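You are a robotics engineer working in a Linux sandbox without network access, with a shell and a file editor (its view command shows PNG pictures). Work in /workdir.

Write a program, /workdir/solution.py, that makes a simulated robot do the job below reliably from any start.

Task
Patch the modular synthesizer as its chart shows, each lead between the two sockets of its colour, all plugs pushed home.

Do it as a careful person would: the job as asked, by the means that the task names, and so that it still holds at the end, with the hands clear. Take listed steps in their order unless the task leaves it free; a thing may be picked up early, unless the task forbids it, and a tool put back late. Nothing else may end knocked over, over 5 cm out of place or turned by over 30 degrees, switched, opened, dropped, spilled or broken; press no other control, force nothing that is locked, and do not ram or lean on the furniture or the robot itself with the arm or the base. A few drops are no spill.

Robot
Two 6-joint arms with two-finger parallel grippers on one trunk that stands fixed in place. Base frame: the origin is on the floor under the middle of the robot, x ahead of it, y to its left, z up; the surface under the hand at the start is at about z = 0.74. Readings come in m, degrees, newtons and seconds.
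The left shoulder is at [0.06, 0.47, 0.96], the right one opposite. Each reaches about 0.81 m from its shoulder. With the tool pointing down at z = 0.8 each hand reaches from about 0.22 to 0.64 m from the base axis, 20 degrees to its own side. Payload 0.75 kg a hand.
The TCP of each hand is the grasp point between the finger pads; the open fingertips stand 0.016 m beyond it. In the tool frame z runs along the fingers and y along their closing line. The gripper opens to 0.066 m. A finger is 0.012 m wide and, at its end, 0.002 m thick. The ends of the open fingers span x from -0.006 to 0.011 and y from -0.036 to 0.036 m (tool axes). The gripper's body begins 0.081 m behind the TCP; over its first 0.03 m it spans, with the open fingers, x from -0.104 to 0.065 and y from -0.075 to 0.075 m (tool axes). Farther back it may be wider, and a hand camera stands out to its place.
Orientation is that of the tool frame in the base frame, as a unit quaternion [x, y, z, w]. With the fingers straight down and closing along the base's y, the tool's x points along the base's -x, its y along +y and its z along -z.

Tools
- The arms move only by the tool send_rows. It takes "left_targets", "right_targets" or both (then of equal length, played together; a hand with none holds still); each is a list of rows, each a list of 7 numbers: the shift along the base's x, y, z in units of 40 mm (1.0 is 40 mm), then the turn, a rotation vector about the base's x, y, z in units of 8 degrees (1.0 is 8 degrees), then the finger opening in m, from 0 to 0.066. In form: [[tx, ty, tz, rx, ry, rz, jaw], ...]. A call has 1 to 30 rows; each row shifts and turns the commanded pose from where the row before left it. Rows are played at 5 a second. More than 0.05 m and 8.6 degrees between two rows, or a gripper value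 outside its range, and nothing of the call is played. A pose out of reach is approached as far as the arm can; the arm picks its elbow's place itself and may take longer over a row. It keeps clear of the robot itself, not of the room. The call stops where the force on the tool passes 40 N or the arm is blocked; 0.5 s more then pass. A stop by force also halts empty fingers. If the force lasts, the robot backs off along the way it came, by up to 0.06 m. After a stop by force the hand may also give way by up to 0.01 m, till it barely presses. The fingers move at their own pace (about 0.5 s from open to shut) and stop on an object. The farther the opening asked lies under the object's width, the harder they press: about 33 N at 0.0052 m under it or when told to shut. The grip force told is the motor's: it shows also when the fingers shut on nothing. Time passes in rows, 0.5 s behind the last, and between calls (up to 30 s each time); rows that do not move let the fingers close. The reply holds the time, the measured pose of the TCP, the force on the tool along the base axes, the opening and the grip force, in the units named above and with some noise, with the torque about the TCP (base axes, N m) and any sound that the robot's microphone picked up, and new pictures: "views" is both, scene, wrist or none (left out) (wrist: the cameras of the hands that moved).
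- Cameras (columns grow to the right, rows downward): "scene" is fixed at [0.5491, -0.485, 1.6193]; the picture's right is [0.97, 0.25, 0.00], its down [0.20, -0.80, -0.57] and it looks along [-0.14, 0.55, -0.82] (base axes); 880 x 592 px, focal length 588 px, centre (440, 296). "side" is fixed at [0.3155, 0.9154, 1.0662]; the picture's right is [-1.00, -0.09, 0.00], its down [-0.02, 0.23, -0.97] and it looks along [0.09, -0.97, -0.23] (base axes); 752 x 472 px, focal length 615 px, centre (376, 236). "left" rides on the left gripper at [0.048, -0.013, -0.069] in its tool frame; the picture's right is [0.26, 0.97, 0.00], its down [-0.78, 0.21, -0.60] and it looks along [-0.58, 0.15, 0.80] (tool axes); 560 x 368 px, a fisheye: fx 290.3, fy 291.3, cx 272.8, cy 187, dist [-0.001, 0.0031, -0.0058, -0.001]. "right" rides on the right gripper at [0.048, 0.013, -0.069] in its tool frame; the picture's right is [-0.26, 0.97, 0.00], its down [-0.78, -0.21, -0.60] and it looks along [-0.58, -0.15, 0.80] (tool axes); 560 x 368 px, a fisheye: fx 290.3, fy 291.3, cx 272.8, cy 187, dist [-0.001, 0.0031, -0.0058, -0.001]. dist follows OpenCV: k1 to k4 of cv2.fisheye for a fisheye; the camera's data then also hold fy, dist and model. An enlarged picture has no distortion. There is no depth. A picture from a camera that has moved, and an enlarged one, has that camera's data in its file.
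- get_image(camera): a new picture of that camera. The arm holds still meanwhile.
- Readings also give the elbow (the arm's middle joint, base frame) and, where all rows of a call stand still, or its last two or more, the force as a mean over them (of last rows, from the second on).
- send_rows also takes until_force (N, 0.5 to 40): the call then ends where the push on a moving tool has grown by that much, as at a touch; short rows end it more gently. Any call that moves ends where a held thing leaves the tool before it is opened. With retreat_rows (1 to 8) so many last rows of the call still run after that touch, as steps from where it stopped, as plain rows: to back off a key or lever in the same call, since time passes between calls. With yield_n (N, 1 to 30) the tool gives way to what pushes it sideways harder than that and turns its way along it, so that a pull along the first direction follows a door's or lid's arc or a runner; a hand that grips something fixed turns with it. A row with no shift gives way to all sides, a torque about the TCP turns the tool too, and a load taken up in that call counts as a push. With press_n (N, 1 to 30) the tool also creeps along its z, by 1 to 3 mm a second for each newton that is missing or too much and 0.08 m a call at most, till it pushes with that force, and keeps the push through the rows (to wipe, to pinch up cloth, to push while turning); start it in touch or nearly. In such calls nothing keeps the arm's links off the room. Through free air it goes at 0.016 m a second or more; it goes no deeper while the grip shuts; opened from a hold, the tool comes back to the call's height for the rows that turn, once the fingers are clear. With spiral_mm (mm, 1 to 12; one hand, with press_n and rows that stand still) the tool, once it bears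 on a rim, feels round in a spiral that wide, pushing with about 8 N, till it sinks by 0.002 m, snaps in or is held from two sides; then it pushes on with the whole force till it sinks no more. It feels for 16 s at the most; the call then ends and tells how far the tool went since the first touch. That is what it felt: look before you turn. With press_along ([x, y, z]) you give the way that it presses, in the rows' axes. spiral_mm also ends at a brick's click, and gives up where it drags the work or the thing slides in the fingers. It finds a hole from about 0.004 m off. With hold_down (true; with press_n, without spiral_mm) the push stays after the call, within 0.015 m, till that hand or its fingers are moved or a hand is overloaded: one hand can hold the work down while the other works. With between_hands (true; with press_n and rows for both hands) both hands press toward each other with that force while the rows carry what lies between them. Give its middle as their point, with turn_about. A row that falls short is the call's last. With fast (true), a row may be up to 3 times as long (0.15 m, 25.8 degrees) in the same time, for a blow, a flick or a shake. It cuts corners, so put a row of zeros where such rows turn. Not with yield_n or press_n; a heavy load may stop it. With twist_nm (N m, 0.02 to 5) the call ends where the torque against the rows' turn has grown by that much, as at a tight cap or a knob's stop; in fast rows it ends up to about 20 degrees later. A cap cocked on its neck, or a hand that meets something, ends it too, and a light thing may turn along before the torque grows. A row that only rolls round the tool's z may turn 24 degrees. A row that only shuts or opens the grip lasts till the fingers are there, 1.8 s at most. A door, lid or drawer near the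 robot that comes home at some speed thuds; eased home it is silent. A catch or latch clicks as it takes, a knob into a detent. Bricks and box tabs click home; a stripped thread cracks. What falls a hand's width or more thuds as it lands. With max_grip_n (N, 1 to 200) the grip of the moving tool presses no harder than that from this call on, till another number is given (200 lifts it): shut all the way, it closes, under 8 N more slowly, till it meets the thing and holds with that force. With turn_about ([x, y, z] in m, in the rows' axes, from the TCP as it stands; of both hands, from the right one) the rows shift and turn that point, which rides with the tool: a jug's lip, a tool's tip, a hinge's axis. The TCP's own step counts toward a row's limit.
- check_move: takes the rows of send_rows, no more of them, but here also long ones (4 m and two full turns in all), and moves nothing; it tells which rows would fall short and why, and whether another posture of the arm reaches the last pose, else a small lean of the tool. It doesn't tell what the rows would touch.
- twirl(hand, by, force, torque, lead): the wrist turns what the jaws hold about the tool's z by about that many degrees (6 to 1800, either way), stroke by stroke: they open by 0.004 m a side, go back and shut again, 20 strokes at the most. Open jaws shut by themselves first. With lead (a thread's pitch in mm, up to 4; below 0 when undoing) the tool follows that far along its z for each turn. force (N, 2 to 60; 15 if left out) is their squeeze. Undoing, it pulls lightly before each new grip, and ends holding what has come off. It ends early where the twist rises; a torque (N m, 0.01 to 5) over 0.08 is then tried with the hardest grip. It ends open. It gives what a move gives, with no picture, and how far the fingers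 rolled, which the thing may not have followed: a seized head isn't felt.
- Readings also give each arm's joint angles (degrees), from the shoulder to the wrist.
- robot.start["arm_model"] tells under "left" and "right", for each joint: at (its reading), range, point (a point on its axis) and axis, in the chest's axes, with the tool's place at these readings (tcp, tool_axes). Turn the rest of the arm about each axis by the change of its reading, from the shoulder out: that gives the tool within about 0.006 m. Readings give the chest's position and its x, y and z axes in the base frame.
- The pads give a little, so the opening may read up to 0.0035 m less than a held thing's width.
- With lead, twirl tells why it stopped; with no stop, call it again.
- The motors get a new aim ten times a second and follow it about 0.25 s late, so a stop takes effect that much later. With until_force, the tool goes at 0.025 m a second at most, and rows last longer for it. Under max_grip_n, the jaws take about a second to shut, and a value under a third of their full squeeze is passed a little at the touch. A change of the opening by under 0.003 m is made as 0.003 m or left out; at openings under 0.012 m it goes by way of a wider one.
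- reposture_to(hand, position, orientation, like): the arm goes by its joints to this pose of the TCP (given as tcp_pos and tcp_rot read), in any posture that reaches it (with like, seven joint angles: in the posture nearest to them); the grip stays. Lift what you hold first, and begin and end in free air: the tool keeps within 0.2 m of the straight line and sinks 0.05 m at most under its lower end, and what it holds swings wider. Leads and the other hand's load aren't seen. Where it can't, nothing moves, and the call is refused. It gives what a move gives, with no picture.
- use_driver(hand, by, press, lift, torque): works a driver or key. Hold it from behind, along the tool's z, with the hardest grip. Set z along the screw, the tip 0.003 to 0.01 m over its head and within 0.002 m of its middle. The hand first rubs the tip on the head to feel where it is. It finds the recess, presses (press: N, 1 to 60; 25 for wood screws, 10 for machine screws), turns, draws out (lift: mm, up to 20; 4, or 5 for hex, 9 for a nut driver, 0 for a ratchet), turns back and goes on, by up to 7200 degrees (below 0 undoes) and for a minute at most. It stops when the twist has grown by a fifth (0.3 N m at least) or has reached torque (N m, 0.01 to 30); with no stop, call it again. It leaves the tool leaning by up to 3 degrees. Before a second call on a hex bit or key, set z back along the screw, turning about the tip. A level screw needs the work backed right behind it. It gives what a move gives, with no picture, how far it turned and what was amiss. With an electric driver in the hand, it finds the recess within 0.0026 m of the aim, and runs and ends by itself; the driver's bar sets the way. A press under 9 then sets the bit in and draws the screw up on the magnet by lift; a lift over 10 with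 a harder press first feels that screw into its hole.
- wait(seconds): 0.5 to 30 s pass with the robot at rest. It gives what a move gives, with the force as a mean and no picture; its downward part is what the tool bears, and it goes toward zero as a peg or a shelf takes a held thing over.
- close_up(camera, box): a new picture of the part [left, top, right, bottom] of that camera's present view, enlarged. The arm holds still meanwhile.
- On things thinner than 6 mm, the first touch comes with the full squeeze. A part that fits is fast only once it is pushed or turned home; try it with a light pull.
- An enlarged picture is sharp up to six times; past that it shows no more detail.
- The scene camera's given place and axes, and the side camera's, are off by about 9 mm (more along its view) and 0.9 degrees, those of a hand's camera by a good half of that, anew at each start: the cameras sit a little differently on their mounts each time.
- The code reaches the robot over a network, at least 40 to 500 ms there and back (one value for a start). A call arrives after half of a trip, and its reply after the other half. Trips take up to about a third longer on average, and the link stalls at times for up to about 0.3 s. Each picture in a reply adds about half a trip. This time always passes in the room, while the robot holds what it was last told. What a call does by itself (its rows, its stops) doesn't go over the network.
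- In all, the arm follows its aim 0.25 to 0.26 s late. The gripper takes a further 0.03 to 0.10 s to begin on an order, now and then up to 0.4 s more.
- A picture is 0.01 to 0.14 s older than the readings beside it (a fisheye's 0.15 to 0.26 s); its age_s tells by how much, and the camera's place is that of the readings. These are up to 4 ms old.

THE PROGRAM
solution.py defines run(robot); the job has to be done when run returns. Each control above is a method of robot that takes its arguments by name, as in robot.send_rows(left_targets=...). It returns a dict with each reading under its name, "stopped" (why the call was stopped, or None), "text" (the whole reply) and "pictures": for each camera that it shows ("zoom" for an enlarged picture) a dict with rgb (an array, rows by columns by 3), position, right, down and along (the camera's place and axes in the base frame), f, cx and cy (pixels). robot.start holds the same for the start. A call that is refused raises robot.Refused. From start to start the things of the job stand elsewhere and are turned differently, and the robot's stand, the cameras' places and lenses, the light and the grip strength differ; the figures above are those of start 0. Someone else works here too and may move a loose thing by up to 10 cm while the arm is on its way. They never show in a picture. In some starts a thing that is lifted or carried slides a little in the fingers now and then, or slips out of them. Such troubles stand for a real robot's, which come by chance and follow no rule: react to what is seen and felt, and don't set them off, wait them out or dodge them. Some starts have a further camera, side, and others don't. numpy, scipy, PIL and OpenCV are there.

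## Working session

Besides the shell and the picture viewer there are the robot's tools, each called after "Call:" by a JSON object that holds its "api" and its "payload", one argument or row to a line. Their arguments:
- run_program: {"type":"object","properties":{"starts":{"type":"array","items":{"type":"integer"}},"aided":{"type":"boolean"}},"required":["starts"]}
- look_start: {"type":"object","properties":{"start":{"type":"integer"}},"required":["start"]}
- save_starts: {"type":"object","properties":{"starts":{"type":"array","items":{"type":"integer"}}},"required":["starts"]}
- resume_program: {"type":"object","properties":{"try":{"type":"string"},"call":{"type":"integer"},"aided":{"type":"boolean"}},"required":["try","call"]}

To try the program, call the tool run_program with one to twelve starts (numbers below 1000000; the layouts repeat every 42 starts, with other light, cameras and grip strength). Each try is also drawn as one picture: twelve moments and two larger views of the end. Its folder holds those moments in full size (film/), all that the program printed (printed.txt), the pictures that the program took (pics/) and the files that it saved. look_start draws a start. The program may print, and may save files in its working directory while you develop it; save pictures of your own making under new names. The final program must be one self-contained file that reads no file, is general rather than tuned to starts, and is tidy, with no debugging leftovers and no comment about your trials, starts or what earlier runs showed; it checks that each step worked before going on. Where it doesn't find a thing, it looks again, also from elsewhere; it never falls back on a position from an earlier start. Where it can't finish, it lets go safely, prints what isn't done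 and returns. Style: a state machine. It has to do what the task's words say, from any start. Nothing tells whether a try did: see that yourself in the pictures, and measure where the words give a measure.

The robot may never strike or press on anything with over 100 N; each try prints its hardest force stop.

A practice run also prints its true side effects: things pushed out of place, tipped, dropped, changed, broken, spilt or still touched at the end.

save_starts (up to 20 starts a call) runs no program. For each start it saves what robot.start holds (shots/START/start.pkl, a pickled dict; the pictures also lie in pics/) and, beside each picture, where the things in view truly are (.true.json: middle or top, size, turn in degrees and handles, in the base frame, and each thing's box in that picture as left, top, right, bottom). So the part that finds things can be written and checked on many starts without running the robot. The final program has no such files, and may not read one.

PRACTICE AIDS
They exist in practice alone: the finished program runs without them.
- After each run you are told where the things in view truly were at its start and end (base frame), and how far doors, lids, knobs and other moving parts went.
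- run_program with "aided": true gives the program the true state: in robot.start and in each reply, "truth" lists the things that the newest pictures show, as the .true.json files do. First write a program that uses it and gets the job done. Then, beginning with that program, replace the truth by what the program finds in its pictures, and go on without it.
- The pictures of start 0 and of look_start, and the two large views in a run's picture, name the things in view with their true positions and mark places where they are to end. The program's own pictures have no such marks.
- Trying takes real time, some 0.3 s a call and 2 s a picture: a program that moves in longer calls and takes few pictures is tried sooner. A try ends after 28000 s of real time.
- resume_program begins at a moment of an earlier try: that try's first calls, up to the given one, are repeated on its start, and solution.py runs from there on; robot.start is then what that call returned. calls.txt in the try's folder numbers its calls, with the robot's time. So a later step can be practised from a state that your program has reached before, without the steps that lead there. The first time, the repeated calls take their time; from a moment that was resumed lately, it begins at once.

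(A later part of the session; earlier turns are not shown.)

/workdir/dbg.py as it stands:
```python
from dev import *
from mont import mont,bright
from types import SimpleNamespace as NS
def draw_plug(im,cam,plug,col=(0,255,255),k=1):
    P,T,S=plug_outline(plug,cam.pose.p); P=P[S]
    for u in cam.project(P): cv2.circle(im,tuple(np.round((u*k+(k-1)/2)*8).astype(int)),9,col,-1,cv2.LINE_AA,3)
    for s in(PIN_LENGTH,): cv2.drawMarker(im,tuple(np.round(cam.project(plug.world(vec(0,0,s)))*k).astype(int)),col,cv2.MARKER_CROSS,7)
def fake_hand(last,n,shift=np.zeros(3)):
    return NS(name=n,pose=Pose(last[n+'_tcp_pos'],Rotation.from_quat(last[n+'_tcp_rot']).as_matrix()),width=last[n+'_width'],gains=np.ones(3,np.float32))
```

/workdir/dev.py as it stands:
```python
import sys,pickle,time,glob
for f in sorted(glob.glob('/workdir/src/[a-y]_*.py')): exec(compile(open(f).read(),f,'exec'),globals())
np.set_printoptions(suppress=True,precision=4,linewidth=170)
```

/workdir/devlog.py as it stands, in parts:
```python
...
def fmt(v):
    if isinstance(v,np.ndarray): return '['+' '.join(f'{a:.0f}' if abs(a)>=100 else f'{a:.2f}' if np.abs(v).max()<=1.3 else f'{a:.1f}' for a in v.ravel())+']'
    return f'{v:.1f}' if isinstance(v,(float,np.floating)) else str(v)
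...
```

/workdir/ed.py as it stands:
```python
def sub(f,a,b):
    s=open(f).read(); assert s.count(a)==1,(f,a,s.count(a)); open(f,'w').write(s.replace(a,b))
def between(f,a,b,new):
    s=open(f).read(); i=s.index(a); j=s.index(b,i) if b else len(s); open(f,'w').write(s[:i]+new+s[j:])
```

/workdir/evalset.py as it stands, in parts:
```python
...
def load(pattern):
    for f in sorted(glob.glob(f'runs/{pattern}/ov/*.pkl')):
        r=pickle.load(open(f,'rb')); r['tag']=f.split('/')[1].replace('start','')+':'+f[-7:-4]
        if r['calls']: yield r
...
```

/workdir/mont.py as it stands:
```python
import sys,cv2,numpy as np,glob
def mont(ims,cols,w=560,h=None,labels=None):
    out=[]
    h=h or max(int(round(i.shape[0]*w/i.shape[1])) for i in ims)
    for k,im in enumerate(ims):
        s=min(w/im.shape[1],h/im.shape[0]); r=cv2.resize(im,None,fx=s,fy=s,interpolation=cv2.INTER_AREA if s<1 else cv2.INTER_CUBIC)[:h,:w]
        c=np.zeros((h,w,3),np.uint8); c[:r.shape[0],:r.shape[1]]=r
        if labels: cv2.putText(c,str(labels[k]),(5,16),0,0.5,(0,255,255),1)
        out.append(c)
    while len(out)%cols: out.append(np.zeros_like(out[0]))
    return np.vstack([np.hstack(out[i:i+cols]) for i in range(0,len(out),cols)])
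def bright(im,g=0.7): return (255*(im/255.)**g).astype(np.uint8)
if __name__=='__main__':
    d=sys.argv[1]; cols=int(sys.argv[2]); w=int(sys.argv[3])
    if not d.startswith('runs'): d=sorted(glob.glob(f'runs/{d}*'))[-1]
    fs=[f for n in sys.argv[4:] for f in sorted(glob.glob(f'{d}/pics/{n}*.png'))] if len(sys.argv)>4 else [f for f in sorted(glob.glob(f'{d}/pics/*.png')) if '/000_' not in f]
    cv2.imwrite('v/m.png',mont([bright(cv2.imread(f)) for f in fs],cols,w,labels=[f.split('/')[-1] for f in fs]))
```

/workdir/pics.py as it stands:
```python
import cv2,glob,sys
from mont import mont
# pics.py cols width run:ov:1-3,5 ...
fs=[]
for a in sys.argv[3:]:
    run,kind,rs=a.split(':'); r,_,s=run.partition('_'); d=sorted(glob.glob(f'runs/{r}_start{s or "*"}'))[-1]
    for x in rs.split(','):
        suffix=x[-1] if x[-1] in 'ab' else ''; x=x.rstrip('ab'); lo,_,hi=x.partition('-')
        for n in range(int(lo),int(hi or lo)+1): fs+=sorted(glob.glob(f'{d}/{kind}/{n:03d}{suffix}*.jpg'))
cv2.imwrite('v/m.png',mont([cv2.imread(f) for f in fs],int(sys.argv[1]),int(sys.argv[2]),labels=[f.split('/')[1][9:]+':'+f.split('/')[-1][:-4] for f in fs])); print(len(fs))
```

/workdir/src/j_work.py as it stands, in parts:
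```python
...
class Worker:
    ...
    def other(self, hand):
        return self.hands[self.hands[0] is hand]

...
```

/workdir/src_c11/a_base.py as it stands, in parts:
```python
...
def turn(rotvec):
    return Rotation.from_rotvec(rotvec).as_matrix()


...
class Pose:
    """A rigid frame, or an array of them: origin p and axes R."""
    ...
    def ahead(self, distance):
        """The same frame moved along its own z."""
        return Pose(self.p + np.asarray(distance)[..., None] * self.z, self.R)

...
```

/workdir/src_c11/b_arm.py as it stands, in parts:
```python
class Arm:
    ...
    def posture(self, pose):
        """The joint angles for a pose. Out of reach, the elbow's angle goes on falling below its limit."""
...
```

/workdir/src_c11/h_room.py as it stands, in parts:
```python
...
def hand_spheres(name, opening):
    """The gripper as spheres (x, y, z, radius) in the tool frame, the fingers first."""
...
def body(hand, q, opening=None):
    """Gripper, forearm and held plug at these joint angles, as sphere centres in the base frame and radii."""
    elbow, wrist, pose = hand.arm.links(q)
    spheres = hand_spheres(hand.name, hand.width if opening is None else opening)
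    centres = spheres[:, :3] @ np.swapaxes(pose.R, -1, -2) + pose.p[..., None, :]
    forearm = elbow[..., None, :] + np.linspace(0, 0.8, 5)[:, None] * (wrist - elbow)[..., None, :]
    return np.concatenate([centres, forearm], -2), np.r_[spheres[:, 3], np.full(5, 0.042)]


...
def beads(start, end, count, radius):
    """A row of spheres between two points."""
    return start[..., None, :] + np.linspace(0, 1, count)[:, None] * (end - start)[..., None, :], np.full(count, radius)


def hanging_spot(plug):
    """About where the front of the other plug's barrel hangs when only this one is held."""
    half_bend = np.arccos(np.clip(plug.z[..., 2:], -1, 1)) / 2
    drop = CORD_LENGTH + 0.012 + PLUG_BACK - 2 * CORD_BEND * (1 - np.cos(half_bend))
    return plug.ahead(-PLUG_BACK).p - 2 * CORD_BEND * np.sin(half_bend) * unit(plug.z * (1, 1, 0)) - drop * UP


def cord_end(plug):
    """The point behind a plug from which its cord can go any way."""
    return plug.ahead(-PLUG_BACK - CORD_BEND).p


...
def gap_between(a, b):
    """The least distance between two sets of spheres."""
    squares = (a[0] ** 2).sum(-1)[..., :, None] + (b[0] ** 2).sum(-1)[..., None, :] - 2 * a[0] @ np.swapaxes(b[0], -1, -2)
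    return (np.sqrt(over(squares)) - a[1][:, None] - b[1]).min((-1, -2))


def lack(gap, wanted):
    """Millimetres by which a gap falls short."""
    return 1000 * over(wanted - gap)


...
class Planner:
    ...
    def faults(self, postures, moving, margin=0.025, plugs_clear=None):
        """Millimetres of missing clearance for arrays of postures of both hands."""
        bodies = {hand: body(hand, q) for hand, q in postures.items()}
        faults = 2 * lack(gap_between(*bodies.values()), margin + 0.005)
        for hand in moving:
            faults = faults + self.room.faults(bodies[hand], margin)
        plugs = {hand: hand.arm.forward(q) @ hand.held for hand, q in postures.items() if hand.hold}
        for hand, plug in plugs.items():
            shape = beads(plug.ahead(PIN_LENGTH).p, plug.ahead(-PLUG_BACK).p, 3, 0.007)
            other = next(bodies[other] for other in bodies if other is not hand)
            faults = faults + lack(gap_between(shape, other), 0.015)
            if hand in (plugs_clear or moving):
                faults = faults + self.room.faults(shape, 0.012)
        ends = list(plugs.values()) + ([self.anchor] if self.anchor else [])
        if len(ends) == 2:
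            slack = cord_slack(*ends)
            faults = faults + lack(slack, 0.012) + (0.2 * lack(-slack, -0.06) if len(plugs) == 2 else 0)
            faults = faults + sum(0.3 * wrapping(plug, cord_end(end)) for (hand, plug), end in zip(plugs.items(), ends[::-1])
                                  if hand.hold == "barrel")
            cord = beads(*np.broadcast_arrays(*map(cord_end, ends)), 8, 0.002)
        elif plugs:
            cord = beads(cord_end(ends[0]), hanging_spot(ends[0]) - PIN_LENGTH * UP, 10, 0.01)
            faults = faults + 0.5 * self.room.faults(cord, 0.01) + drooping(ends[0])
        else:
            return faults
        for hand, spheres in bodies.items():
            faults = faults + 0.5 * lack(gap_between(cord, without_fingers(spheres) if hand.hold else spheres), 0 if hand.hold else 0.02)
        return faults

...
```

View /workdir/v/m.png

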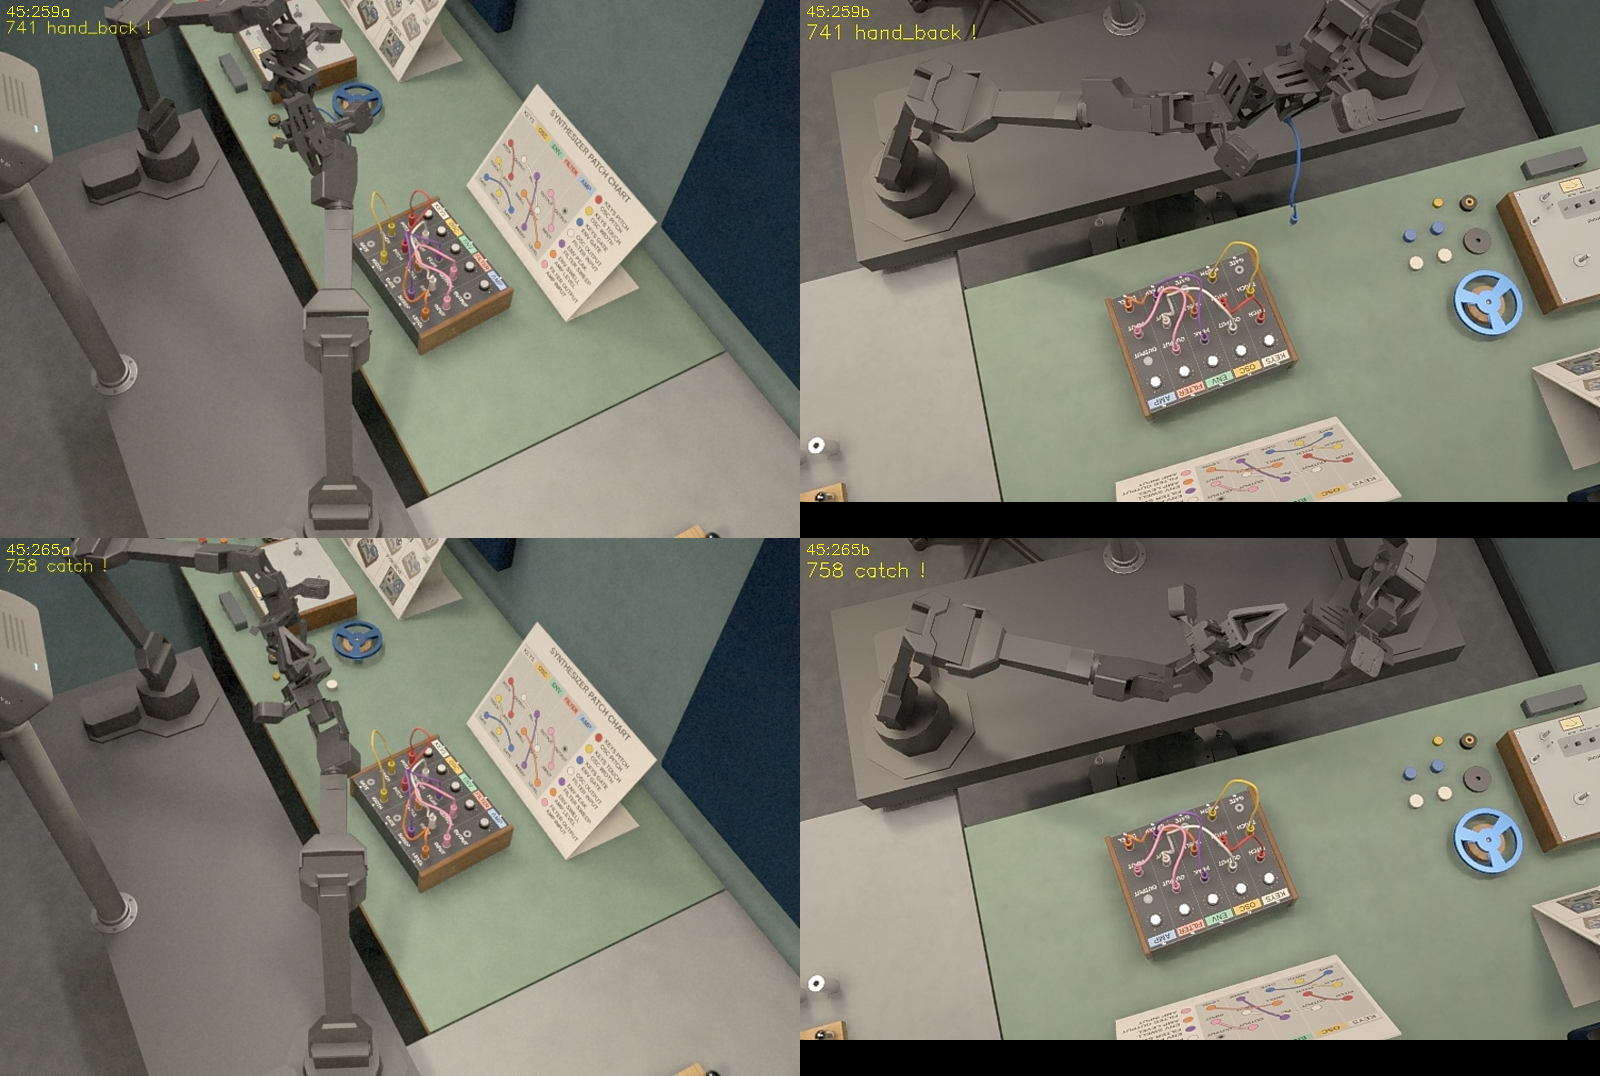

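```bash
cd /workdir && cat > t62.py <<'E'
import pickle,sys
from devlog import *
class Refused(Exception): pass
run,n=sys.argv[1],int(sys.argv[2]); cpn=int(sys.argv[3])
j=pickle.load(open(f'runs/{run}/cp/{cpn}.pkl','rb'))[0]
log=pickle.load(open(f'runs/{run}/log.pkl','rb'))
e=[x for x in log if x[0]==n][0]
rows={h:np.array(e[2][h.name+'_targets']) for h in j.hands}
poses={h:h.pose for h in j.hands}
for k in range(len(rows[j.hands[0]])):
    for h in j.hands:
        r=rows[h][k]; poses[h]=Pose(poses[h].p+0.04*r[:3],turn(np.radians(8*r[3:6]))@poses[h].R)
    q={h:h.arm.posture(poses[h]) for h in j.hands}
    holder=[h for h in j.hands if h.hold][0]; o=j.other(holder)
    plug=poses[holder]@holder.held
    sp=body(o,q[o],rows[o][k][6]); 
    shape=beads(plug.ahead(PIN_LENGTH).p,plug.ahead(-PLUG_BACK).p,5,0.007)
    cord=beads(cord_end(plug),hanging_spot(plug)-PIN_LENGTH*UP,10,0.003)
    print(k+1,fmt(plug.p*1e3),fmt(plug.z),fmt(poses[o].p*1e3),fmt(poses[o].z),'plug gap %.0f cord gap %.0f bodies %.0f own cord %.0f'%(1e3*gap_between(shape,sp),1e3*gap_between(cord,sp),1e3*gap_between(body(holder,q[holder]),sp),1e3*gap_between(cord,body(holder,q[holder]))))
E
python3 t62.py 038_start45 758 757; for r in 022_start3 026_start3 026_start1 026_start2 026_start5 032_start14 033_start50; do echo == $r; grep -B3 "slipped" runs/$r/notes.txt | cut -c1-150; done
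```

```text
1 [246 116 1259] [-0.97 -0.23 -0.08] [261 174 1299] [0.20 -0.60 -0.78] plug gap 41 cord gap 58 bodies 58 own cord 38
2 [245 115 1263] [-0.97 -0.23 -0.08] [262 174 1297] [0.19 -0.60 -0.78] plug gap 35 cord gap 52 bodies 54 own cord 38
3 [245 116 1266] [-0.97 -0.23 -0.08] [263 174 1293] [0.19 -0.60 -0.78] plug gap 29 cord gap 48 bodies 50 own cord 38
4 [245 117 1268] [-0.97 -0.23 -0.07] [265 174 1287] [0.19 -0.60 -0.78] plug gap 22 cord gap 44 bodies 45 own cord 38
5 [246 119 1268] [-0.97 -0.22 -0.06] [267 174 1280] [0.19 -0.60 -0.78] plug gap 14 cord gap 40 bodies 41 own cord 39
6 [247 122 1268] [-0.98 -0.22 -0.04] [270 175 1270] [0.19 -0.59 -0.78] plug gap 5 cord gap 36 bodies 37 own cord 41
7 [248 125 1269] [-0.98 -0.21 -0.02] [273 176 1256] [0.18 -0.59 -0.78] plug gap -1 cord gap 35 bodies 33 own cord 42
8 [249 129 1269] [-0.98 -0.20 0.00] [277 177 1240] [0.18 -0.59 -0.79] plug gap 2 cord gap 35 bodies 29 own cord 44
9 [250 133 1269] [-0.98 -0.19 0.03] [281 181 1221] [0.18 -0.59 -0.79] plug gap 7 cord gap 36 bodies 26 own cord 46
10 [251 136 1269] [-0.98 -0.18 0.06] [284 185 1199] [0.18 -0.59 -0.79] plug gap 15 cord gap 38 bodies 26 own cord 48
11 [253 140 1269] [-0.98 -0.17 0.09] [286 191 1175] [0.18 -0.58 -0.79] plug gap 25 cord gap 40 bodies 32 own cord 51
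12 [254 144 1269] [-0.98 -0.16 0.12] [287 198 1151] [0.18 -0.58 -0.79] plug gap 39 cord gap 43 bodies 41 own cord 52
13 [255 147 1269] [-0.98 -0.15 0.15] [287 206 1127] [0.18 -0.58 -0.80] plug gap 53 cord gap 49 bodies 54 own cord 53
14 [256 150 1268] [-0.97 -0.14 0.18] [287 214 1106] [0.18 -0.58 -0.80] plug gap 70 cord gap 53 bodies 71 own cord 54
15 [257 152 1268] [-0.97 -0.12 0.20] [285 221 1087] [0.19 -0.57 -0.80] plug gap 74 cord gap 60 bodies 87 own cord 55
16 [257 154 1267] [-0.97 -0.11 0.22] [283 228 1071] [0.19 -0.57 -0.80] plug gap 80 cord gap 64 bodies 102 own cord 56
17 [258 155 1267] [-0.96 -0.11 0.24] [281 234 1057] [0.20 -0.56 -0.80] plug gap 85 cord gap 67 bodies 114 own cord 56
18 [258 156 1266] [-0.96 -0.10 0.25] [279 238 1047] [0.20 -0.56 -0.80] plug gap 91 cord gap 68 bodies 122 own cord 57
19 [259 157 1266] [-0.96 -0.10 0.26] [278 242 1040] [0.20 -0.56 -0.80] plug gap 95 cord gap 70 bodies 125 own cord 57
20 [259 157 1266] [-0.96 -0.09 0.27] [277 244 1035] [0.20 -0.56 -0.80] plug gap 98 cord gap 71 bodies 127 own cord 57
21 [259 158 1266] [-0.96 -0.09 0.27] [276 246 1032] [0.20 -0.56 -0.81] plug gap 100 cord gap 72 bodies 129 own cord 58
22 [259 158 1265] [-0.96 -0.09 0.28] [275 247 1029] [0.20 -0.56 -0.81] plug gap 101 cord gap 73 bodies 130 own cord 58
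23 [259 158 1265] [-0.96 -0.09 0.28] [275 247 1029] [0.20 -0.56 -0.81] plug gap 101 cord gap 73 bodies 130 own cord 58
24 [259 158 1265] [-0.96 -0.09 0.28] [275 247 1029] [0.20 -0.56 -0.81] plug gap 101 cord gap 73 bodies 130 own cord 58
== 022_start3
    36 tip [-1.4 -1.5 5.9] axis [0.09 0.04] rings 1.3 panel [-0.3 -1.6 1.4]
    37 held left [11.6 0.2 25.5] [21.2 -0.8] 0.20
    37 tip [-0.5 -1.8 6.3] axis [0.21 -0.10] rings 1.3 panel [-0.4 -1.5 1.4]
!! 113 insert: the plug slipped out of the right hand
== 026_start3
322 hand_over pink t=538 real=733
   114 held left [-17.9 -0.0 6.5] 79.3 0.03 4.8
   114 pass 0.0 [263 -75.4 1294] [-0.84 0.08 0.54]
!! 324 hand_over: the plug slipped out of the left hand
== 026_start1
   228 insert (1, 2) 0.0 heading -59.1 [-30.5 -202 144]
   229 held left [12.1 0.3 25.6] 25.1 0.21 12.6
655 find_hole yellow t=1369 real=1875
!! 656 find_hole: the plug slipped out of the right hand
== 026_start2
171 hand_over purple t=302 real=436
    52 held left [-13.0 -0.0 5.5] 75.5 -0.00 4.8
    52 pass 0.0 [252 -187 1067] [-0.58 0.11 -0.81]
!! 173 hand_over: the plug slipped out of the left hand
--
   176 tip [-1.0 -1.2 17.3] rings 1.9 panel [-2.1 -1.7 2.9]
   177 held left [9.9 0.5 24.4] 25.1 0.38 12.2
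   177 tip [0.6 0.7 12.3] rings 1.8 panel [-2.1 -1.7 2.7]
!! 479 find_hole: the plug slipped out of the right hand
--
507 push_home red t=891 real=1316
   187 push 16 [1.0 0.5 11.7] 0
   187 push 21 [1.3 0.3 10.3] 0
!! 510 push_home: the plug slipped out of the right hand
== 026_start5
    27 width 4.8
91 insert white t=204 real=238
    27 insert (1, 0) 0.0 heading 44.7 [-68.8 182 92.8]
!! 93 insert: the plug slipped out of the left hand
== 032_start14
   303 pass 0.0 [273 89.9 997] [-0.68 -0.54 0.50]
   304 seen off by [5.1 8.1 -7.3] 9.7
   305 take 20.0 [10.1 -13.3 -29.7] 0.58
!! 847 hand_over: the plug slipped out of the right hand
== 033_start50
   184 tip [2.9 4.2 7.1] rings 1.5 panel [-1.7 3.7 2.6]
   185 held right [10.1 1.0 20.5] 33.6 0.16 11.4
   185 tip [0.3 -2.8 8.3] rings 1.3 panel [-2.0 4.2 2.8]
!! 504 find_hole: the plug slipped out of the right hand
```

```bash
cd /workdir && cp -r src src_c12 && python3 - <<'E'
from ed import *
sub('src/h_room.py','hand_spheres(hand.name, hand.width if opening is None else opening)','hand_spheres(hand.name, opening or max(hand.width, hand.jaw))')
sub('src/h_room.py','lack(gap_between(shape, other), 0.015)','lack(gap_between(shape, other), margin)')
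E
grep -n "body(" src/*.py | cut -c1-170; awk '/^!!/{print NR": "$0}' runs/038_start47/notes.txt
```

```text
src/h_room.py:18:def body(hand, q, opening=None):
src/h_room.py:163:        bodies = {hand: body(hand, q) for hand, q in postures.items()}
src/i_plans.py:106:            spheres = body(hand, q, PICK_OPENING[part])
src/i_plans.py:134:        giving, taking = body(giver, q[giver]), body(taker, q[taker], 0.028)
src/i_plans.py:178:        holding, cord = body(holder, q), beads(cord_end(hold @ holder.held), hanging.ahead(PIN_LENGTH).p, 10, 0.005)
src/i_plans.py:185:            spheres = body(catcher, q_catch, OPEN)
src/i_plans.py:211:        self.spheres = body(hand, self.postures[1], 0.014)
src/k_job.py:279:            gaps = np.minimum(self.room.gap(body(hand, q)), self.room.gap(beads(plug.ahead(PIN_LENGTH).p, plug.ahead(-PLUG_BACK).p, 3, 0.007)))
74: !! 130 hand_over: the right hand does not get at the barrel
265: !! 421 catch: the right hand missed the barrel
271: !! 430 catch: the hanging plug is out of sight
276: !! 436 catch: the hanging plug cannot be seen
281: !! 441 catch: the hanging plug cannot be seen
299: !! 473 catch: the right hand cannot reach its aim
309: !! 487 catch: the right hand cannot reach its aim
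314: !! 493 catch: the hanging plug cannot be seen
329: !! 517 catch: the right hand does not get at the barrel
```

```bash
cd /workdir && cat src/f_plug.py src/e_sight.py
```

```text
# A plug's frame has its origin at the front of the barrel and its z toward the tip of the pin.
PIN_LENGTH, PIN_RADIUS, TIP_RADIUS = 0.030, 0.00315, 0.00175
BARREL_LENGTH, BARREL_RADIUS = 0.030, 0.007
CONE_LENGTH, CONE_RADII, CORD_RADIUS = 0.010, (0.0045, 0.003), 0.0022
PLUG_BACK = BARREL_LENGTH + CONE_LENGTH
MAP_STEP, STENCIL_HALF = 0.001, 46
SEEN, GLIMPSED, FAINT = 0.45, 0.3, 0.08  # merits from which a fitted plug is believed: anywhere, near a guess, in a socket

TABLE_RGB = vec(118, 140, 112)
PALETTE = {"red": (190, 50, 40), "orange": (225, 120, 35), "yellow": (216, 190, 60), "pink": (230, 140, 165),
           "purple": (119, 70, 146), "blue": (52, 93, 160), "white": (234, 224, 203)}


def chroma(rgb):
    """Colour as a complex number: its angle is the hue, its size the saturation."""
    r, g, b = np.moveaxis(np.asarray(rgb, np.float32), -1, 0)
    return ((r - g) + 1j * ((r + g) / 2 - b)) / (r + g + b + 12)


def likeness(rgb, colour):
    """From 0 to 1, how much each white-balanced pixel looks like the plastic of that colour."""
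    seen, wanted, light = chroma(rgb), chroma(PALETTE[colour]), rgb.max(-1)
    if colour == "white":
        return (ramp(np.abs(seen - wanted), 0.065, 0.03) * ramp(light, 40, 110)).astype(np.float32)
    ratio = seen / wanted
    hue = ramp(np.abs(np.angle(ratio, deg=True)), *((19, 9) if colour in ("red", "orange", "yellow") else (36, 20)))
    saturation = ramp(np.abs(ratio), 0.3, 0.6) * ramp(np.abs(ratio), 2.5, 1.9)
    return (hue * saturation * ramp(light, 18, 45)).astype(np.float32)


def plug_pose(origin, axis, across=(0.6, 0.8, 0.01)):
    """A plug's frame with its y as near to `across` as the axis allows."""
    x = unit(np.cross(across, axis))
    return Pose(origin, np.c_[x, np.cross(unit(axis), x), unit(axis)])


def outline_table():
    """Where a plug can show edges: rows of place along it, radius, taper, and angle round it or side of a flank."""
    taper = (CONE_RADII[0] - CONE_RADII[1]) / CONE_LENGTH
    flanks = [(s, PIN_RADIUS, 0) for s in np.linspace(0.002, PIN_LENGTH - 0.003, 10)]
    flanks += [(-s, BARREL_RADIUS, 0) for s in np.linspace(0.001, BARREL_LENGTH - 0.002, 13)]
    flanks += [(-BARREL_LENGTH - s, CONE_RADII[0] - taper * s, taper) for s in np.linspace(0.002, CONE_LENGTH - 0.001, 4)]
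    rims = [(s, radius, 0, math.tau * (k + 0.5) / count) for s, radius, count in
            ((PIN_LENGTH, TIP_RADIUS, 8), (0, BARREL_RADIUS, 22), (0.0004 - BARREL_LENGTH, BARREL_RADIUS - 0.0003, 22)) for k in range(count)]
    table = np.array([(*flank, side) for flank in flanks for side in (1, -1)] + rims)
    return *table.T, np.arange(len(table)) < 2 * len(flanks)


OUTLINE = outline_table()


def plug_outline(plugs, eye):
    """Points on the edges of plugs as seen from the eye, the edges' directions, and which points the plug does not hide."""
    s, radius, taper, angle, flank = OUTLINE
    height = ((eye - plugs.p) * plugs.z).sum(-1, keepdims=True)
    facing = eye - plugs.p - height * plugs.z
    distance = length(facing)[..., None]
    axes = np.stack([facing / distance, np.cross(plugs.z, facing / distance), plugs.z], -2)
    angle = np.where(flank, angle * np.arccos(np.clip((radius + taper * (height - s)) / distance, -0.9, 0.9)), angle)
    cos, sin = np.cos(angle), np.sin(angle)
    x, y = radius * cos, radius * sin
    tangents = np.stack([np.where(flank, taper * cos, -sin), np.where(flank, taper * sin, cos), flank + 0 * x], -1)
    nearest = (x * (x - distance) + y * y) / ((x - distance) ** 2 + y * y)
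    shown = np.ones(x.shape, bool)
    for ends, girth in (((0, PIN_LENGTH - 0.002), PIN_RADIUS), ((0.001 - BARREL_LENGTH, 0), BARREL_RADIUS),
                        ((-PLUG_BACK - 0.01, -BARREL_LENGTH), CONE_RADII[1]), ((0, PIN_LENGTH), TIP_RADIUS)):
        enter, leave = np.sort([np.clip((end - s) / (height - s + 1e-9), 0, 1) for end in ends], axis=0)
        t = np.clip(nearest, enter, leave)
        shown &= (leave - enter < 1e-4) | (np.hypot(x + t * (distance - x), y - t * y) > girth - 0.00005)
    return plugs.p[..., None, :] + np.stack([x, y, s + 0 * x], -1) @ axes, tangents @ axes, shown


def plug_stencil(plug, eye, plane):
    """How a plug shows on a map of that plane: its colour (sum 1) against its surroundings (sum -1), and its edges' directions."""
    def cells(points):
        start, ends = plane.local(eye), plane.local(points)
        return (start + (ends - start) * start[2] / (start[2] - ends[..., 2:]))[..., :2] / MAP_STEP + STENCIL_HALF

    def shape(*rims):
        corners = cells(plug.world([radius * compass(angle) + s * UP for s, radius in rims for angle in range(0, 360, 30)]))
        hull = cv2.convexHull(np.round(8 * corners[:, ::-1]).astype(np.int32))
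        return cv2.fillConvexPoly(np.zeros((2 * STENCIL_HALF + 1,) * 2, np.float32), hull, 1, shift=3)

    barrel = shape((0, BARREL_RADIUS - 0.001), (-BARREL_LENGTH, BARREL_RADIUS - 0.001))
    cord = shape((-BARREL_LENGTH, CONE_RADII[0]), (-PLUG_BACK - 0.006, CORD_RADIUS))
    rest = 1 - cv2.dilate(np.maximum(barrel, cord), np.ones((3, 3)))
    around = shape((0.004, BARREL_RADIUS + 0.004), (-PLUG_BACK, BARREL_RADIUS + 0.003)) * rest
    pin = shape((0, PIN_RADIUS - 0.001), (PIN_LENGTH, PIN_RADIUS - 0.001)) * rest
    colour = sum(weight * mask / (mask.sum() + 1) for weight, mask in ((0.8, barrel), (0.2, cord), (-0.65, around), (-0.35, pin)))
    points, tangents, shown = plug_outline(plug, eye)
    places, along = cells(points[shown]), cells(points[shown] + 1e-4 * tangents[shown]) - cells(points[shown])
    edges = np.zeros(colour.shape, np.complex64)
    np.add.at(edges, tuple(np.clip(np.round(places).astype(int), 0, 2 * STENCIL_HALF).T), -(unit(along) @ (1, 1j)) ** 2 / 65)
    return np.dstack([colour, edges.real, edges.imag]).astype(np.float32)


class Sight:
    """A picture from a hand's camera, prepared for finding plugs of one colour."""

    def __init__(self, camera, hand, colour, other=None, floor=0.0):
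        self.camera, self.hand, self.other, self.floor, self.eye = camera, hand, other, floor, camera.pose.p
        self.colour, self.rgb = colour, cv2.GaussianBlur(camera.rgb.astype(np.float32) * hand.gains, (0, 0), 0.8)
        self.like = likeness(self.rgb, colour)
        self.edges = Edges(camera)

    def visible(self, points):
        shown = self.camera.sees(points) & (points[..., 2] > self.floor) & ~behind_fingers(self.hand, self.eye, points)
        return shown & ~behind_fingers(self.other, self.eye, points, 0.002) if self.other else shown

    def evidence(self, points):
        """Above zero where the colour shows, below where it does not, zero where the view is blocked."""
        return ((self.camera.sample(self.like, points) - 0.4) * self.visible(points)).astype(np.float32)

    def clutter(self, points, ignored=None):
        """From 0 to 1, how much leads of other colours show at the points."""
        rgb = self.camera.sample(self.rgb, points)
        return np.max([likeness(rgb, colour) for colour in PALETTE if colour not in (self.colour, ignored)], axis=0)

    def map_of(self, plane, reach):
        """The points of a plane within reach of its origin, and the colour and edge directions there and a stencil beyond."""
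        points = plane_points(plane, *[reach + STENCIL_HALF * MAP_STEP] * 2, MAP_STEP)
        uv, shown = self.camera.project(points), self.visible(points)
        blur = 0.5 * MAP_STEP * self.camera.focal[0] / norm(plane.p - self.eye)
        image = pixels_at(cv2.GaussianBlur(np.sqrt(self.rgb + 6), (0, 0), blur), uv)
        squares = (((cv2.Sobel(image, -1, 0, 1) + 1j * cv2.Sobel(image, -1, 1, 0)) / 8) ** 2).mean(2)
        edges = squares / (np.abs(squares) + 0.03) * cv2.erode(shown.astype(np.uint8), np.ones((3, 3)))
        layers = np.dstack([(pixels_at(self.like, uv) - 0.4) * shown, edges.real, edges.imag]).astype(np.float32)
        return points[STENCIL_HALF:-STENCIL_HALF, STENCIL_HALF:-STENCIL_HALF], layers

    def search(self, guess, reach, depth, swing):
        """Rough poses of plugs near a guess, best first: `reach` across the view, `depth` along it, `swing` in degrees."""
        middle = guess.ahead(-BARREL_LENGTH / 2).p
        plane, found = plug_pose(middle, middle - self.eye, guess.z), []
        angles = np.linspace(-swing, swing, 1 + 2 * math.ceil(swing / 5))
        plugs = [Pose(middle, turn(math.radians(angle) * plane.z) @ guess.R).ahead(BARREL_LENGTH / 2) for angle in angles]
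        stencils = [plug_stencil(plug, self.eye, plane) for plug in plugs]
        span = math.log(1 + depth / norm(middle - self.eye))
        for scale in np.linspace(-span, span, 1 + 2 * math.ceil(span / 0.11)):
            layer = Pose(self.eye + math.exp(scale) * (middle - self.eye), plane.R)
            points, layers = self.map_of(layer, reach)
            stray = 0.1 * np.sum((points - layer.p) ** 2, -1) / reach ** 2 + 0.04 * (scale / span) ** 2
            for angle, plug, stencil in zip(angles, plugs, stencils):
                merit = cv2.matchTemplate(layers, stencil, cv2.TM_CCORR) - stray - 0.04 * (angle / swing) ** 2
                spot = points[np.unravel_index(merit.argmax(), merit.shape)]
                found.append((merit.max(), Pose(spot, turn_onto(plane.z, unit(spot - self.eye)) @ plug.R).ahead(BARREL_LENGTH / 2)))
        poses = []
        for _, plug in sorted(found, key=lambda entry: -entry[0]):
            if len(poses) < 10 and sum(norm(np.cross(plug.p - other.p, unit(other.p - self.eye))) < 0.008 for other in poses) < 4:
                poses.append(plug)
        return poses

    def settle(self, guess, sigma, starts=()):
        """The plug whose outline lies best on the picture's edges, and its merit from about 0 to 1.

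        `sigma` tells how far it may be from the guess: along the plug's x, y, z, and in degrees about its x and y.
        """
        sigma, middle = np.r_[sigma[:3], np.radians(sigma[3:]), 1e-3], guess.ahead(-BARREL_LENGTH / 2)
        seeds = [np.r_[middle.local(start.ahead(-BARREL_LENGTH / 2).p), rotvec_of(turn_onto(UP, start.z @ guess.R))]
                 for start in starts or [guess]]
        scatter = np.minimum(sigma, vec(0.002, 0.002, 0.002, 0.2, 0.2, 0) if starts else sigma)
        steps = np.vstack([seeds, np.resize(seeds, (40, 6)) + CHANCE.normal(size=(40, 6)) * scatter])
        pixels_per_metre = self.camera.focal[0] / norm(middle.p - self.eye)
        for reach, keep in ((0.0025, 60), (0.0015, 16), (0.001, 8), (0.0006, 5), (0.0005, 1)):
            plugs = nudged(guess, steps, middle.p)
            points, tangents, shown = plug_outline(plugs, self.eye)
            shown &= self.visible(points)
            step, support = self.edges.pull(guess.R, points, tangents, shown, plugs.ahead(-BARREL_LENGTH / 2).p,
                                            np.diag(sigma ** -2), steps, max(3, round(reach * pixels_per_metre)))
            merits = (support - 0.2 * shown).sum(1) / 60 + 0.5 * self.colouring(plugs)
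            steps = steps + step
            order = np.argsort(0.01 * ((steps / sigma) ** 2).sum(1) - merits)[:keep]
            steps, merit = steps[order], float(merits[order[0]])
        return nudged(guess, steps[0], middle.p), merit

    def colouring(self, plugs):
        """How well the colour fills the barrels of plugs, and stops beside them and at their pins; from about 0 to 1."""
        across = unit(np.cross(plugs.z, plugs.p - self.eye))
        inside = [(s, side) for s in np.linspace(-0.027, -0.003, 5) for side in (-0.0045, 0, 0.0045)]
        beside = [(s, side) for s in (-0.024, -0.015, -0.006) for side in (-0.0095, 0.0095)]
        pin = [(s, side) for s in (0.008, 0.015, 0.022) for side in (-0.0015, 0.0015)]
        return sum(weight * self.evidence(plugs.p[..., None, :] + np.array(spots) @ np.stack([plugs.z, across], -2)).mean(-1)
                   for weight, spots in ((1, inside), (-0.6, beside), (-0.4, pin)))

    def coloured(self, plug):
        """Whether a plug has the colour sought; a white one in the shade has none."""
        shaded = self.colour == "white" and self.clutter(plug.ahead(np.linspace(-0.027, -0.003, 6)).p).mean() < 0.2
        return shaded or self.colouring(plug) > 0.05

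    def cord_behind(self, plug):
        """From -1 to 1, how much more the colour shows behind a plug than beyond the tip of its pin."""
        behind, beyond = (self.evidence(plug.ahead(np.linspace(*span, 6)).p).mean() for span in ((-0.06, -0.04), (0.034, 0.046)))
        return behind - beyond

    def find(self, guess, reach, depth=0.02, swing=20):
        """The likeliest plug near a guess, and its merit."""
        spread = max(reach, depth) / 2
        plug, merit = self.settle(guess, vec(spread, spread, spread, swing / 2, swing / 2), self.search(guess, reach, depth, swing))
        return plug, merit * self.coloured(plug)

    def lying(self, height):
        """All plugs that lie at about this height with their merits, best first."""
        plane, found = Pose(self.eye + self.camera.pose.z * (height - self.eye[2]) / self.camera.pose.z[2], np.eye(3)), []
        points, layers = self.map_of(plane, 0.24)
        points, layers = points[::2, ::2], cv2.pyrDown(layers)
        plugs = [plug_pose(plane.p, compass(angle), compass(angle + 90)).ahead(BARREL_LENGTH / 2) for angle in range(0, 360, 8)]
        merits = np.array([cv2.matchTemplate(layers, 4 * cv2.pyrDown(plug_stencil(plug, plane.p + UP, plane)), cv2.TM_CCORR)
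                           for plug in plugs])
        best = merits.max(0)
        tops = np.argwhere((best > 0.45) & (best == cv2.dilate(best, np.ones((9, 9)))))
        for i, j in sorted(tops, key=lambda top: -best[tuple(top)])[:6]:
            axis = plugs[merits[:, i, j].argmax()].z
            roughs = [plug_pose(points[i, j], way * axis, np.cross(UP, axis)).ahead(BARREL_LENGTH / 2) for way in (1, -1)]
            plug, merit = max((self.settle(rough, vec(0.004, 0.004, 0.004, 10, 4), [rough]) for rough in roughs),
                              key=lambda fit: fit[1] + 0.3 * self.cord_behind(fit[0]))
            if merit > SEEN and self.coloured(plug) and all(norm(plug.p - other.p) > 0.012 for other, _ in found):
                found.append((plug, merit))
        return sorted(found, key=lambda entry: -entry[1])


def white_balance(rgb):
    """Gains that give the green table top, which fills much of the picture, its known colour."""
    pixels = rgb[::4, ::4].reshape(-1, 3).astype(np.float32)
    table = pixels[(np.abs(chroma(pixels) - chroma(TABLE_RGB)) < 0.06) & (pixels[:, 1] > 70)]
    return (TABLE_RGB / np.median(table, axis=0) if len(table) > 500 else np.ones(3)).astype(np.float32)
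# Finger shape in the tool frame; widths and thickness grow with the distance from the tip.
FINGER_X, FINGER_TIP = 0.003, 0.016
FINGER_HALF, FINGER_FLARE = 0.005, 0.218
FINGER_THICK, FINGER_WEDGE, FINGER_SPLAY = 0.0013, 0.413, 0.042


def behind_fingers(hand, eye, points, margin=0.0008):
    """Which of the points the hand's own fingers hide from the eye."""
    start, ends = hand.pose.local(eye), hand.pose.local(points)
    half, inner = FINGER_HALF + FINGER_FLARE * FINGER_TIP + margin, hand.width / 2
    hidden = np.zeros(ends.shape[:-1], bool)
    for side in (1, -1):
        normals = np.array([(0, -side, 0), (0, side, FINGER_WEDGE), (1, 0, FINGER_FLARE), (-1, 0, FINGER_FLARE), (0, 0, 1)])
        limits = vec(margin - inner, inner + FINGER_THICK + FINGER_WEDGE * FINGER_TIP + margin,
                     half + FINGER_X, half - FINGER_X, FINGER_TIP + margin)
        rates = (ends - start) @ normals.T + 1e-12
        crossings = (limits - normals @ start) / rates
        enter = np.where(rates < 0, crossings, 0).max(-1)
        hidden |= enter < np.minimum(np.where(rates > 0, crossings, 1).min(-1), 0.985)
    return hidden


class Edges:
    """The edges in a picture, and the means to lay a model's outline on them."""

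    def __init__(self, camera):
        self.camera = camera
        image = cv2.GaussianBlur(np.sqrt(camera.rgb.astype(np.float32) + 6), (0, 0), 0.9)
        slope = (cv2.Sobel(image, -1, 1, 0) + 1j * cv2.Sobel(image, -1, 0, 1)) / 8
        square = (slope ** 2).mean(2)
        self.squares = cv2.GaussianBlur(np.dstack([square.real, square.imag]).astype(np.float32), (0, 0), 0.7)
        self.grain = max(0.02, 1.5 * float(np.median(np.sqrt(length(self.squares)))))

    def pull(self, axes, points, tangents, shown, pivot, stiffness, so_far, reach):
        """One step that lays outlines on their likeliest edges within `reach` pixels, and each point's support.

        The step is a shift and a turn about the pivot, in the given axes; the outlines may be many.
        """
        uv = self.camera.project(points)
        along = self.camera.project(points + 1e-4 * tangents) - uv
        normal = unit(along[..., ::-1] * (1, -1))
        steps = np.arange(-reach - 1, reach + 2)
        squares = pixels_at(self.squares, uv[..., None, :] + normal[..., None, :] * steps[:, None])
        doubled = np.stack([normal[..., 0] ** 2 - normal[..., 1] ** 2, 2 * normal[..., 0] * normal[..., 1]], -1)
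        strength = np.sqrt(over(3 * (squares * doubled[..., None, :]).sum(-1) - 2 * length(squares)))
        before, middle, after = strength[..., :-2], strength[..., 1:-1], strength[..., 2:]
        places = steps[1:-1] + np.clip(0.5 * (before - after) / np.minimum(before - 2 * middle + after, -1e-6), -0.5, 0.5)
        weights = ((middle > before) & (middle >= after) & np.asarray(shown)[..., None]) * over(1 - self.grain / (middle + 1e-9)) ** 2
        axes = axes.T[:, None, None]
        motions = np.concatenate([np.broadcast_to(axes, (3, *points.shape)), np.cross(axes, points - pivot[..., None, :])])
        effects = np.moveaxis(((self.camera.project(points + 1e-5 * motions) - uv) * normal).sum(-1), 0, -1) / 1e-5
        step = np.zeros_like(so_far)
        for spread in np.maximum(np.geomspace(reach / 2, reach / 5, 3), 0.8):
            odds = weights * np.exp(-0.5 * ((places - effects @ step[..., None]) / spread) ** 2)
            total = odds.sum(-1) + 1e-9
            tug = np.swapaxes(effects * (total / (total + 0.15))[..., None], -1, -2) / (4 * spread ** 2)
            aims = (odds * places).sum(-1) / total
            step = np.linalg.solve(tug @ effects + stiffness, tug @ aims[..., None] - stiffness @ so_far[..., None])[..., 0]
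        return step, odds.max(-1)


def nudged(pose, step, pivot):
    """A pose shifted, and turned about a pivot, by a step in its own axes."""
    centre = Pose(pivot, pose.R)
    return centre @ Pose(step[..., :3], turn(step[..., 3:])) @ centre.inverse() @ pose


def finger_outline(opening):
    """Points on the outline of both fingertips as the hand's camera sees them, with outward directions."""
    def corner(side, edge, back, outer):
        thickness = FINGER_THICK + FINGER_WEDGE * back if outer else FINGER_SPLAY * back
        return vec(FINGER_X + edge * (FINGER_HALF + FINGER_FLARE * back),
                   side * (opening / 2 + thickness), FINGER_TIP - back)

    points, normals = [], []
    for side in (1, -1):
        for a, b, normal, count in (((1, 0, 0), (-1, 0, 0), (0, -side, 0), 6), ((-1, 0, 0), (-1, 0.025, 0), (0, -side, 0), 12),
                                    ((1, 0, 1), (1, 0.025, 1), (0.7, 0, 0.7), 14), ((1, 0, 0), (1, 0, 1), (0.7, 0, 0.7), 2)):
            parts = (np.arange(count)[:, None] + 0.5) / count
            points.extend(corner(side, *a) * (1 - parts) + corner(side, *b) * parts)
            normals += [normal] * count
    return np.array(points), np.array(normals, float)


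def camera_offset(views):
    """How far a hand's camera truly sits from its given place (tool frame), and how well that fits.

    Each view is a picture of the dark fingertips against the table, with the tool's pose and opening.
    """
    images = [np.log(cv2.GaussianBlur(camera.rgb.max(2).astype(np.float32), (0, 0), 0.8) + 15) for camera, _, _ in views]
    shift = np.zeros(3)
    for span, count, across in ((0.018, 25, 0.0012), (0.002, 9, 0.0005), (0.0008, 9, 0.0003), (0.0003, 7, 0.0002)):
        shifts = shift + np.array(list(itertools.product(np.linspace(-span, span, count), repeat=3)))
        merits = 0
        for image, (camera, pose, opening) in zip(images, views):
            points, normals = finger_outline(opening)
            outside, inside = (camera.sample(image, pose.world(points + k * across * normals - shifts[:, None]))
                               for k in (1, -1))
            merits = merits + np.clip(outside - inside, -0.8, 0.8).mean(1) / len(views)
        shift = shifts[merits.argmax()]
    return shift, merits.max()
```

```bash
cd /workdir && sed -n '62,90p;248,345p' runs/038_start47/notes.txt | cut -c1-170; ls runs/038_start47/pk | tr '\n' ' '
```

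```text
    36 cord at pin 0.00
106 push_home white t=219 real=472
    36 push 17 [-2.0 -1.7 4.2] 0
    36 push 20 [-1.7 -2.2 -8.0] 1
117 hand_over white t=238 real=507
    38 held left [-17.5 -0.0 11.1] 100.0 0.04 4.9
    38 pass 0.0 [335 83.9 918] [-0.62 0.77 0.13]
    39 seen off by [-1.2 1.1 3.8] -0.3
    40 take 20.0 [0.2 -4.2 -16.9] 0.64
    41 take 0.0 [-0.3 0.1 2.3] 0.65
    42 take 0.0 [-0.5 0.8 -5.3] 0.65
    43 take 0.0 [-0.5 -1.7 4.4] 0.64
!! 130 hand_over: the right hand does not get at the barrel
132 recover white t=258 real=563
134 hand_over white t=261 real=570
    45 held left [-17.7 0.0 11.2] 99.6 0.05 4.9
    45 pass 0.0 [357 -46.6 992] [-0.89 0.46 -0.02]
    46 seen off by [-1.6 -0.5 3.1] -2.0
    47 take 20.0 [1.4 -0.2 -18.9] 0.83
    48 take 0.0 [-1.4 -2.8 1.7] 0.82
    48 width 12.4
    49 held right [13.6 -0.2 24.0] 23.9 0.56 12.4
146 insert white t=279 real=623
    49 insert (3, 1) 0.0 heading 41.5 [106 -174 163] aside [0.00 0.00 0.00]
    50 held right [14.1 -0.2 23.8] 24.4 0.15 12.7
151 find_hole white t=293 real=654
    51 held right [14.0 -0.2 23.9] 23.5 0.17 12.7
    51 tip [0.7 -4.1 14.0] rings 4.5 panel [0.0 2.8 2.6]
    52 held right [14.1 -0.1 23.5] 24.5 0.12 12.7
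   136 pass 0.0 [267 43.1 1174] [-0.99 0.16 -0.03]
   137 seen off by [2.5 3.1 -5.0] -1.4
   138 take 20.0 [0.9 3.8 -14.2] 0.93
   139 take 0.0 [0.31 0.13 -0.21] 0.88
   139 width 4.9
   140 held left [-14.4 -0.0 11.9] 102.2 0.10 4.9
404 catch orange t=747 real=1482
   140 catch 0.0 [265 95.9 1219] [360 74.3 938] 59.9 30.0
   141 hanging off by [-36.3 -38.1 -30.3] [0.03 0.09 -1.00] 1.03
   141 side 1.0
   142 watch [0.00 0.00 0.00] 1.11
   143 watch [1.6 0.1 0.8] 1.11
   144 watch [0.26 0.19 -0.18] 1.14
   145 take 0.0 [-6.2 5.5 14.7] 1.09
   146 take 0.0 [1.2 1.1 3.0] 1.06
   147 take 0.0 [2.7 -3.9 -3.7] 1.12
   147 width 0.0
!! 421 catch: the right hand missed the barrel
423 recover orange t=784 real=1551
425 catch orange t=787 real=1555
   148 catch 0.0 [216 29.4 1340] [310 3.5 1061] 60.1 30.0
   149 hanging off by [40.4 11.6 21.5] [-0.25 0.24 -0.94] 0.49
   149 side -1.0
!! 430 catch: the hanging plug is out of sight
432 recover orange t=803 real=1588
432 catch orange t=803 real=1588
   151 catch 0.0 [220 -145 1268] [306 -187 982] 43.6 30.0
   152 hanging off by [14.4 -3.5 23.6] [-0.12 0.30 -0.95] 0.32
!! 436 catch: the hanging plug cannot be seen
438 recover orange t=822 real=1626
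438 catch orange t=822 real=1626
   153 catch 0.0 [229 -184 1283] [314 -221 989] 104.1 30.0
   154 hanging off by [59.2 -13.9 0.4] [0.01 0.04 -1.00] 0.19
!! 441 catch: the hanging plug cannot be seen
443 recover orange t=838 real=1655
443 lay_down orange t=838 real=1655
450 pick orange t=869 real=1697
   156 lying [401 185 747 154 84.2] [492 325 746 115 71.9]
   156 pick left pin 0.0 inserter right ((2, 1), (4, 2))
   157 take 55.0 [-1.9 5.7 -52.5] 0.54
   158 take 20.0 [-0.5 -1.2 -18.1] 0.64
   159 take 0.0 [1.6 -0.7 0.5] 0.56
   159 width 4.9
   160 held left [-16.3 -0.1 9.2] 91.3 0.06 4.9
463 catch orange t=893 real=1730
   160 catch 0.0 [291 190 1183] [336 103 899] 65.4 30.0
   161 hanging off by [5.3 -26.8 11.1] [-0.01 -0.32 -0.95] 1.15
   161 side 1.0
   162 watch [0.00 0.00 0.00] 1.03
   163 watch [-0.84 -0.45 -1.29] 1.13
   164 watch [-0.26 0.50 0.51] 1.13
!! 473 catch: the right hand cannot reach its aim
475 recover orange t=927 real=1783
475 catch orange t=927 real=1783
   165 catch 0.0 [404 92.4 1309] [387 -0.0 1016] 36.4 30.0
   166 hanging off by [-1.8 -14.8 17.0] [-0.31 -0.01 -0.95] 1.05
   166 side -1.0
   167 watch [0.00 0.00 0.00] 0.94
   168 watch [-0.13 -0.05 -0.10] 0.94
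   169 watch [-0.24 -0.17 0.09] 1.01
   170 take 0.0 [6.2 -1.8 -0.0] 0.91
!! 487 catch: the right hand cannot reach its aim
489 recover orange t=966 real=1859
489 catch orange t=966 real=1859
   171 catch 0.0 [389 93.1 1279] [376 -3.9 998] 86.4 30.0
   172 hanging off by [-4.7 11.9 34.8] [-0.03 0.20 -0.98] 0.28
!! 493 catch: the hanging plug cannot be seen
495 recover orange t=987 real=1900
495 catch orange t=987 real=1900
   173 catch 0.0 [381 -163 1179] [321 -234 884] 36.2 30.0
   174 hanging off by [26.0 3.6 -1.7] [-0.13 0.23 -0.96] 0.98
   174 side -1.0
   175 watch [0.00 0.00 0.00] 0.73
   176 watch [9.4 -0.3 0.7] 0.82
   177 watch [4.0 -1.5 -2.9] 0.90
   178 watch [-3.1 -0.8 -0.3] 0.85
   179 watch [-0.80 0.12 0.86] 0.89
   180 watch [-0.20 -0.19 -0.04] 0.88
   181 take 0.0 [6.3 -3.4 -3.2] 0.88
   182 take 0.0 [3.4 -1.2 -3.7] 0.92
   183 take 0.0 [5.3 -0.8 -2.9] 0.89
!! 517 catch: the right hand does not get at the barrel
519 recover orange t=1042 real=2061
519 lay_down orange t=1042 real=2061
526 pick orange t=1071 real=2104
   185 lying [408 181 745 158 90.8] [437 168 746 101 50.9]
   185 pick left pin 0.0 inserter right ((2, 1), (4, 2))
   186 take 55.0 [-19.2 -6.2 -45.0] 0.79
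   187 take 20.0 [3.2 -0.6 -23.3] 0.44
   188 take 0.0 [0.6 0.3 -1.5] 0.36
   188 width 4.9
   189 held left [-14.0 0.1 14.0] 92.9 0.10 4.9
540 catch orange t=1098 real=2142
   189 catch 0.0 [241 87.0 1244] [334 60.6 960] 59.9 30.0
   190 hanging off by [1.7 -27.4 11.4] [0.18 -0.20 -0.96] 1.20
   190 side 1.0
   191 watch [0.00 0.00 0.00] 1.19
   192 watch [0.13 -0.13 -0.06] 1.18
037a.jpg 037b.jpg 044a.jpg 044b.jpg 057a.jpg 057b.jpg 078a.jpg 078b.jpg 090a.jpg 090b.jpg 117a.jpg 117b.jpg 130a.jpg 130b.jpg 148a.jpg 148b.jpg 151a.jpg 151b.jpg 153a.jpg 153b.jpg 155a.jpg 155b.jpg 165a.jpg 165b.jpg 171a.jpg 171b.jpg 173a.jpg 173b.jpg 184a.jpg 184b.jpg 205a.jpg 205b.jpg 217a.jpg 217b.jpg 242a.jpg 242b.jpg 255a.jpg 255b.jpg 275a.jpg 275b.jpg 287a.jpg 287b.jpg 314a.jpg 314b.jpg 326a.jpg 326b.jpg 
```

```bash
cd /workdir && python3 pics.py 5 320 038_47:ov:141,145-147,149,150,152,154,161,164,166,170,172,174,180-183,187,188
```

```text
20
```

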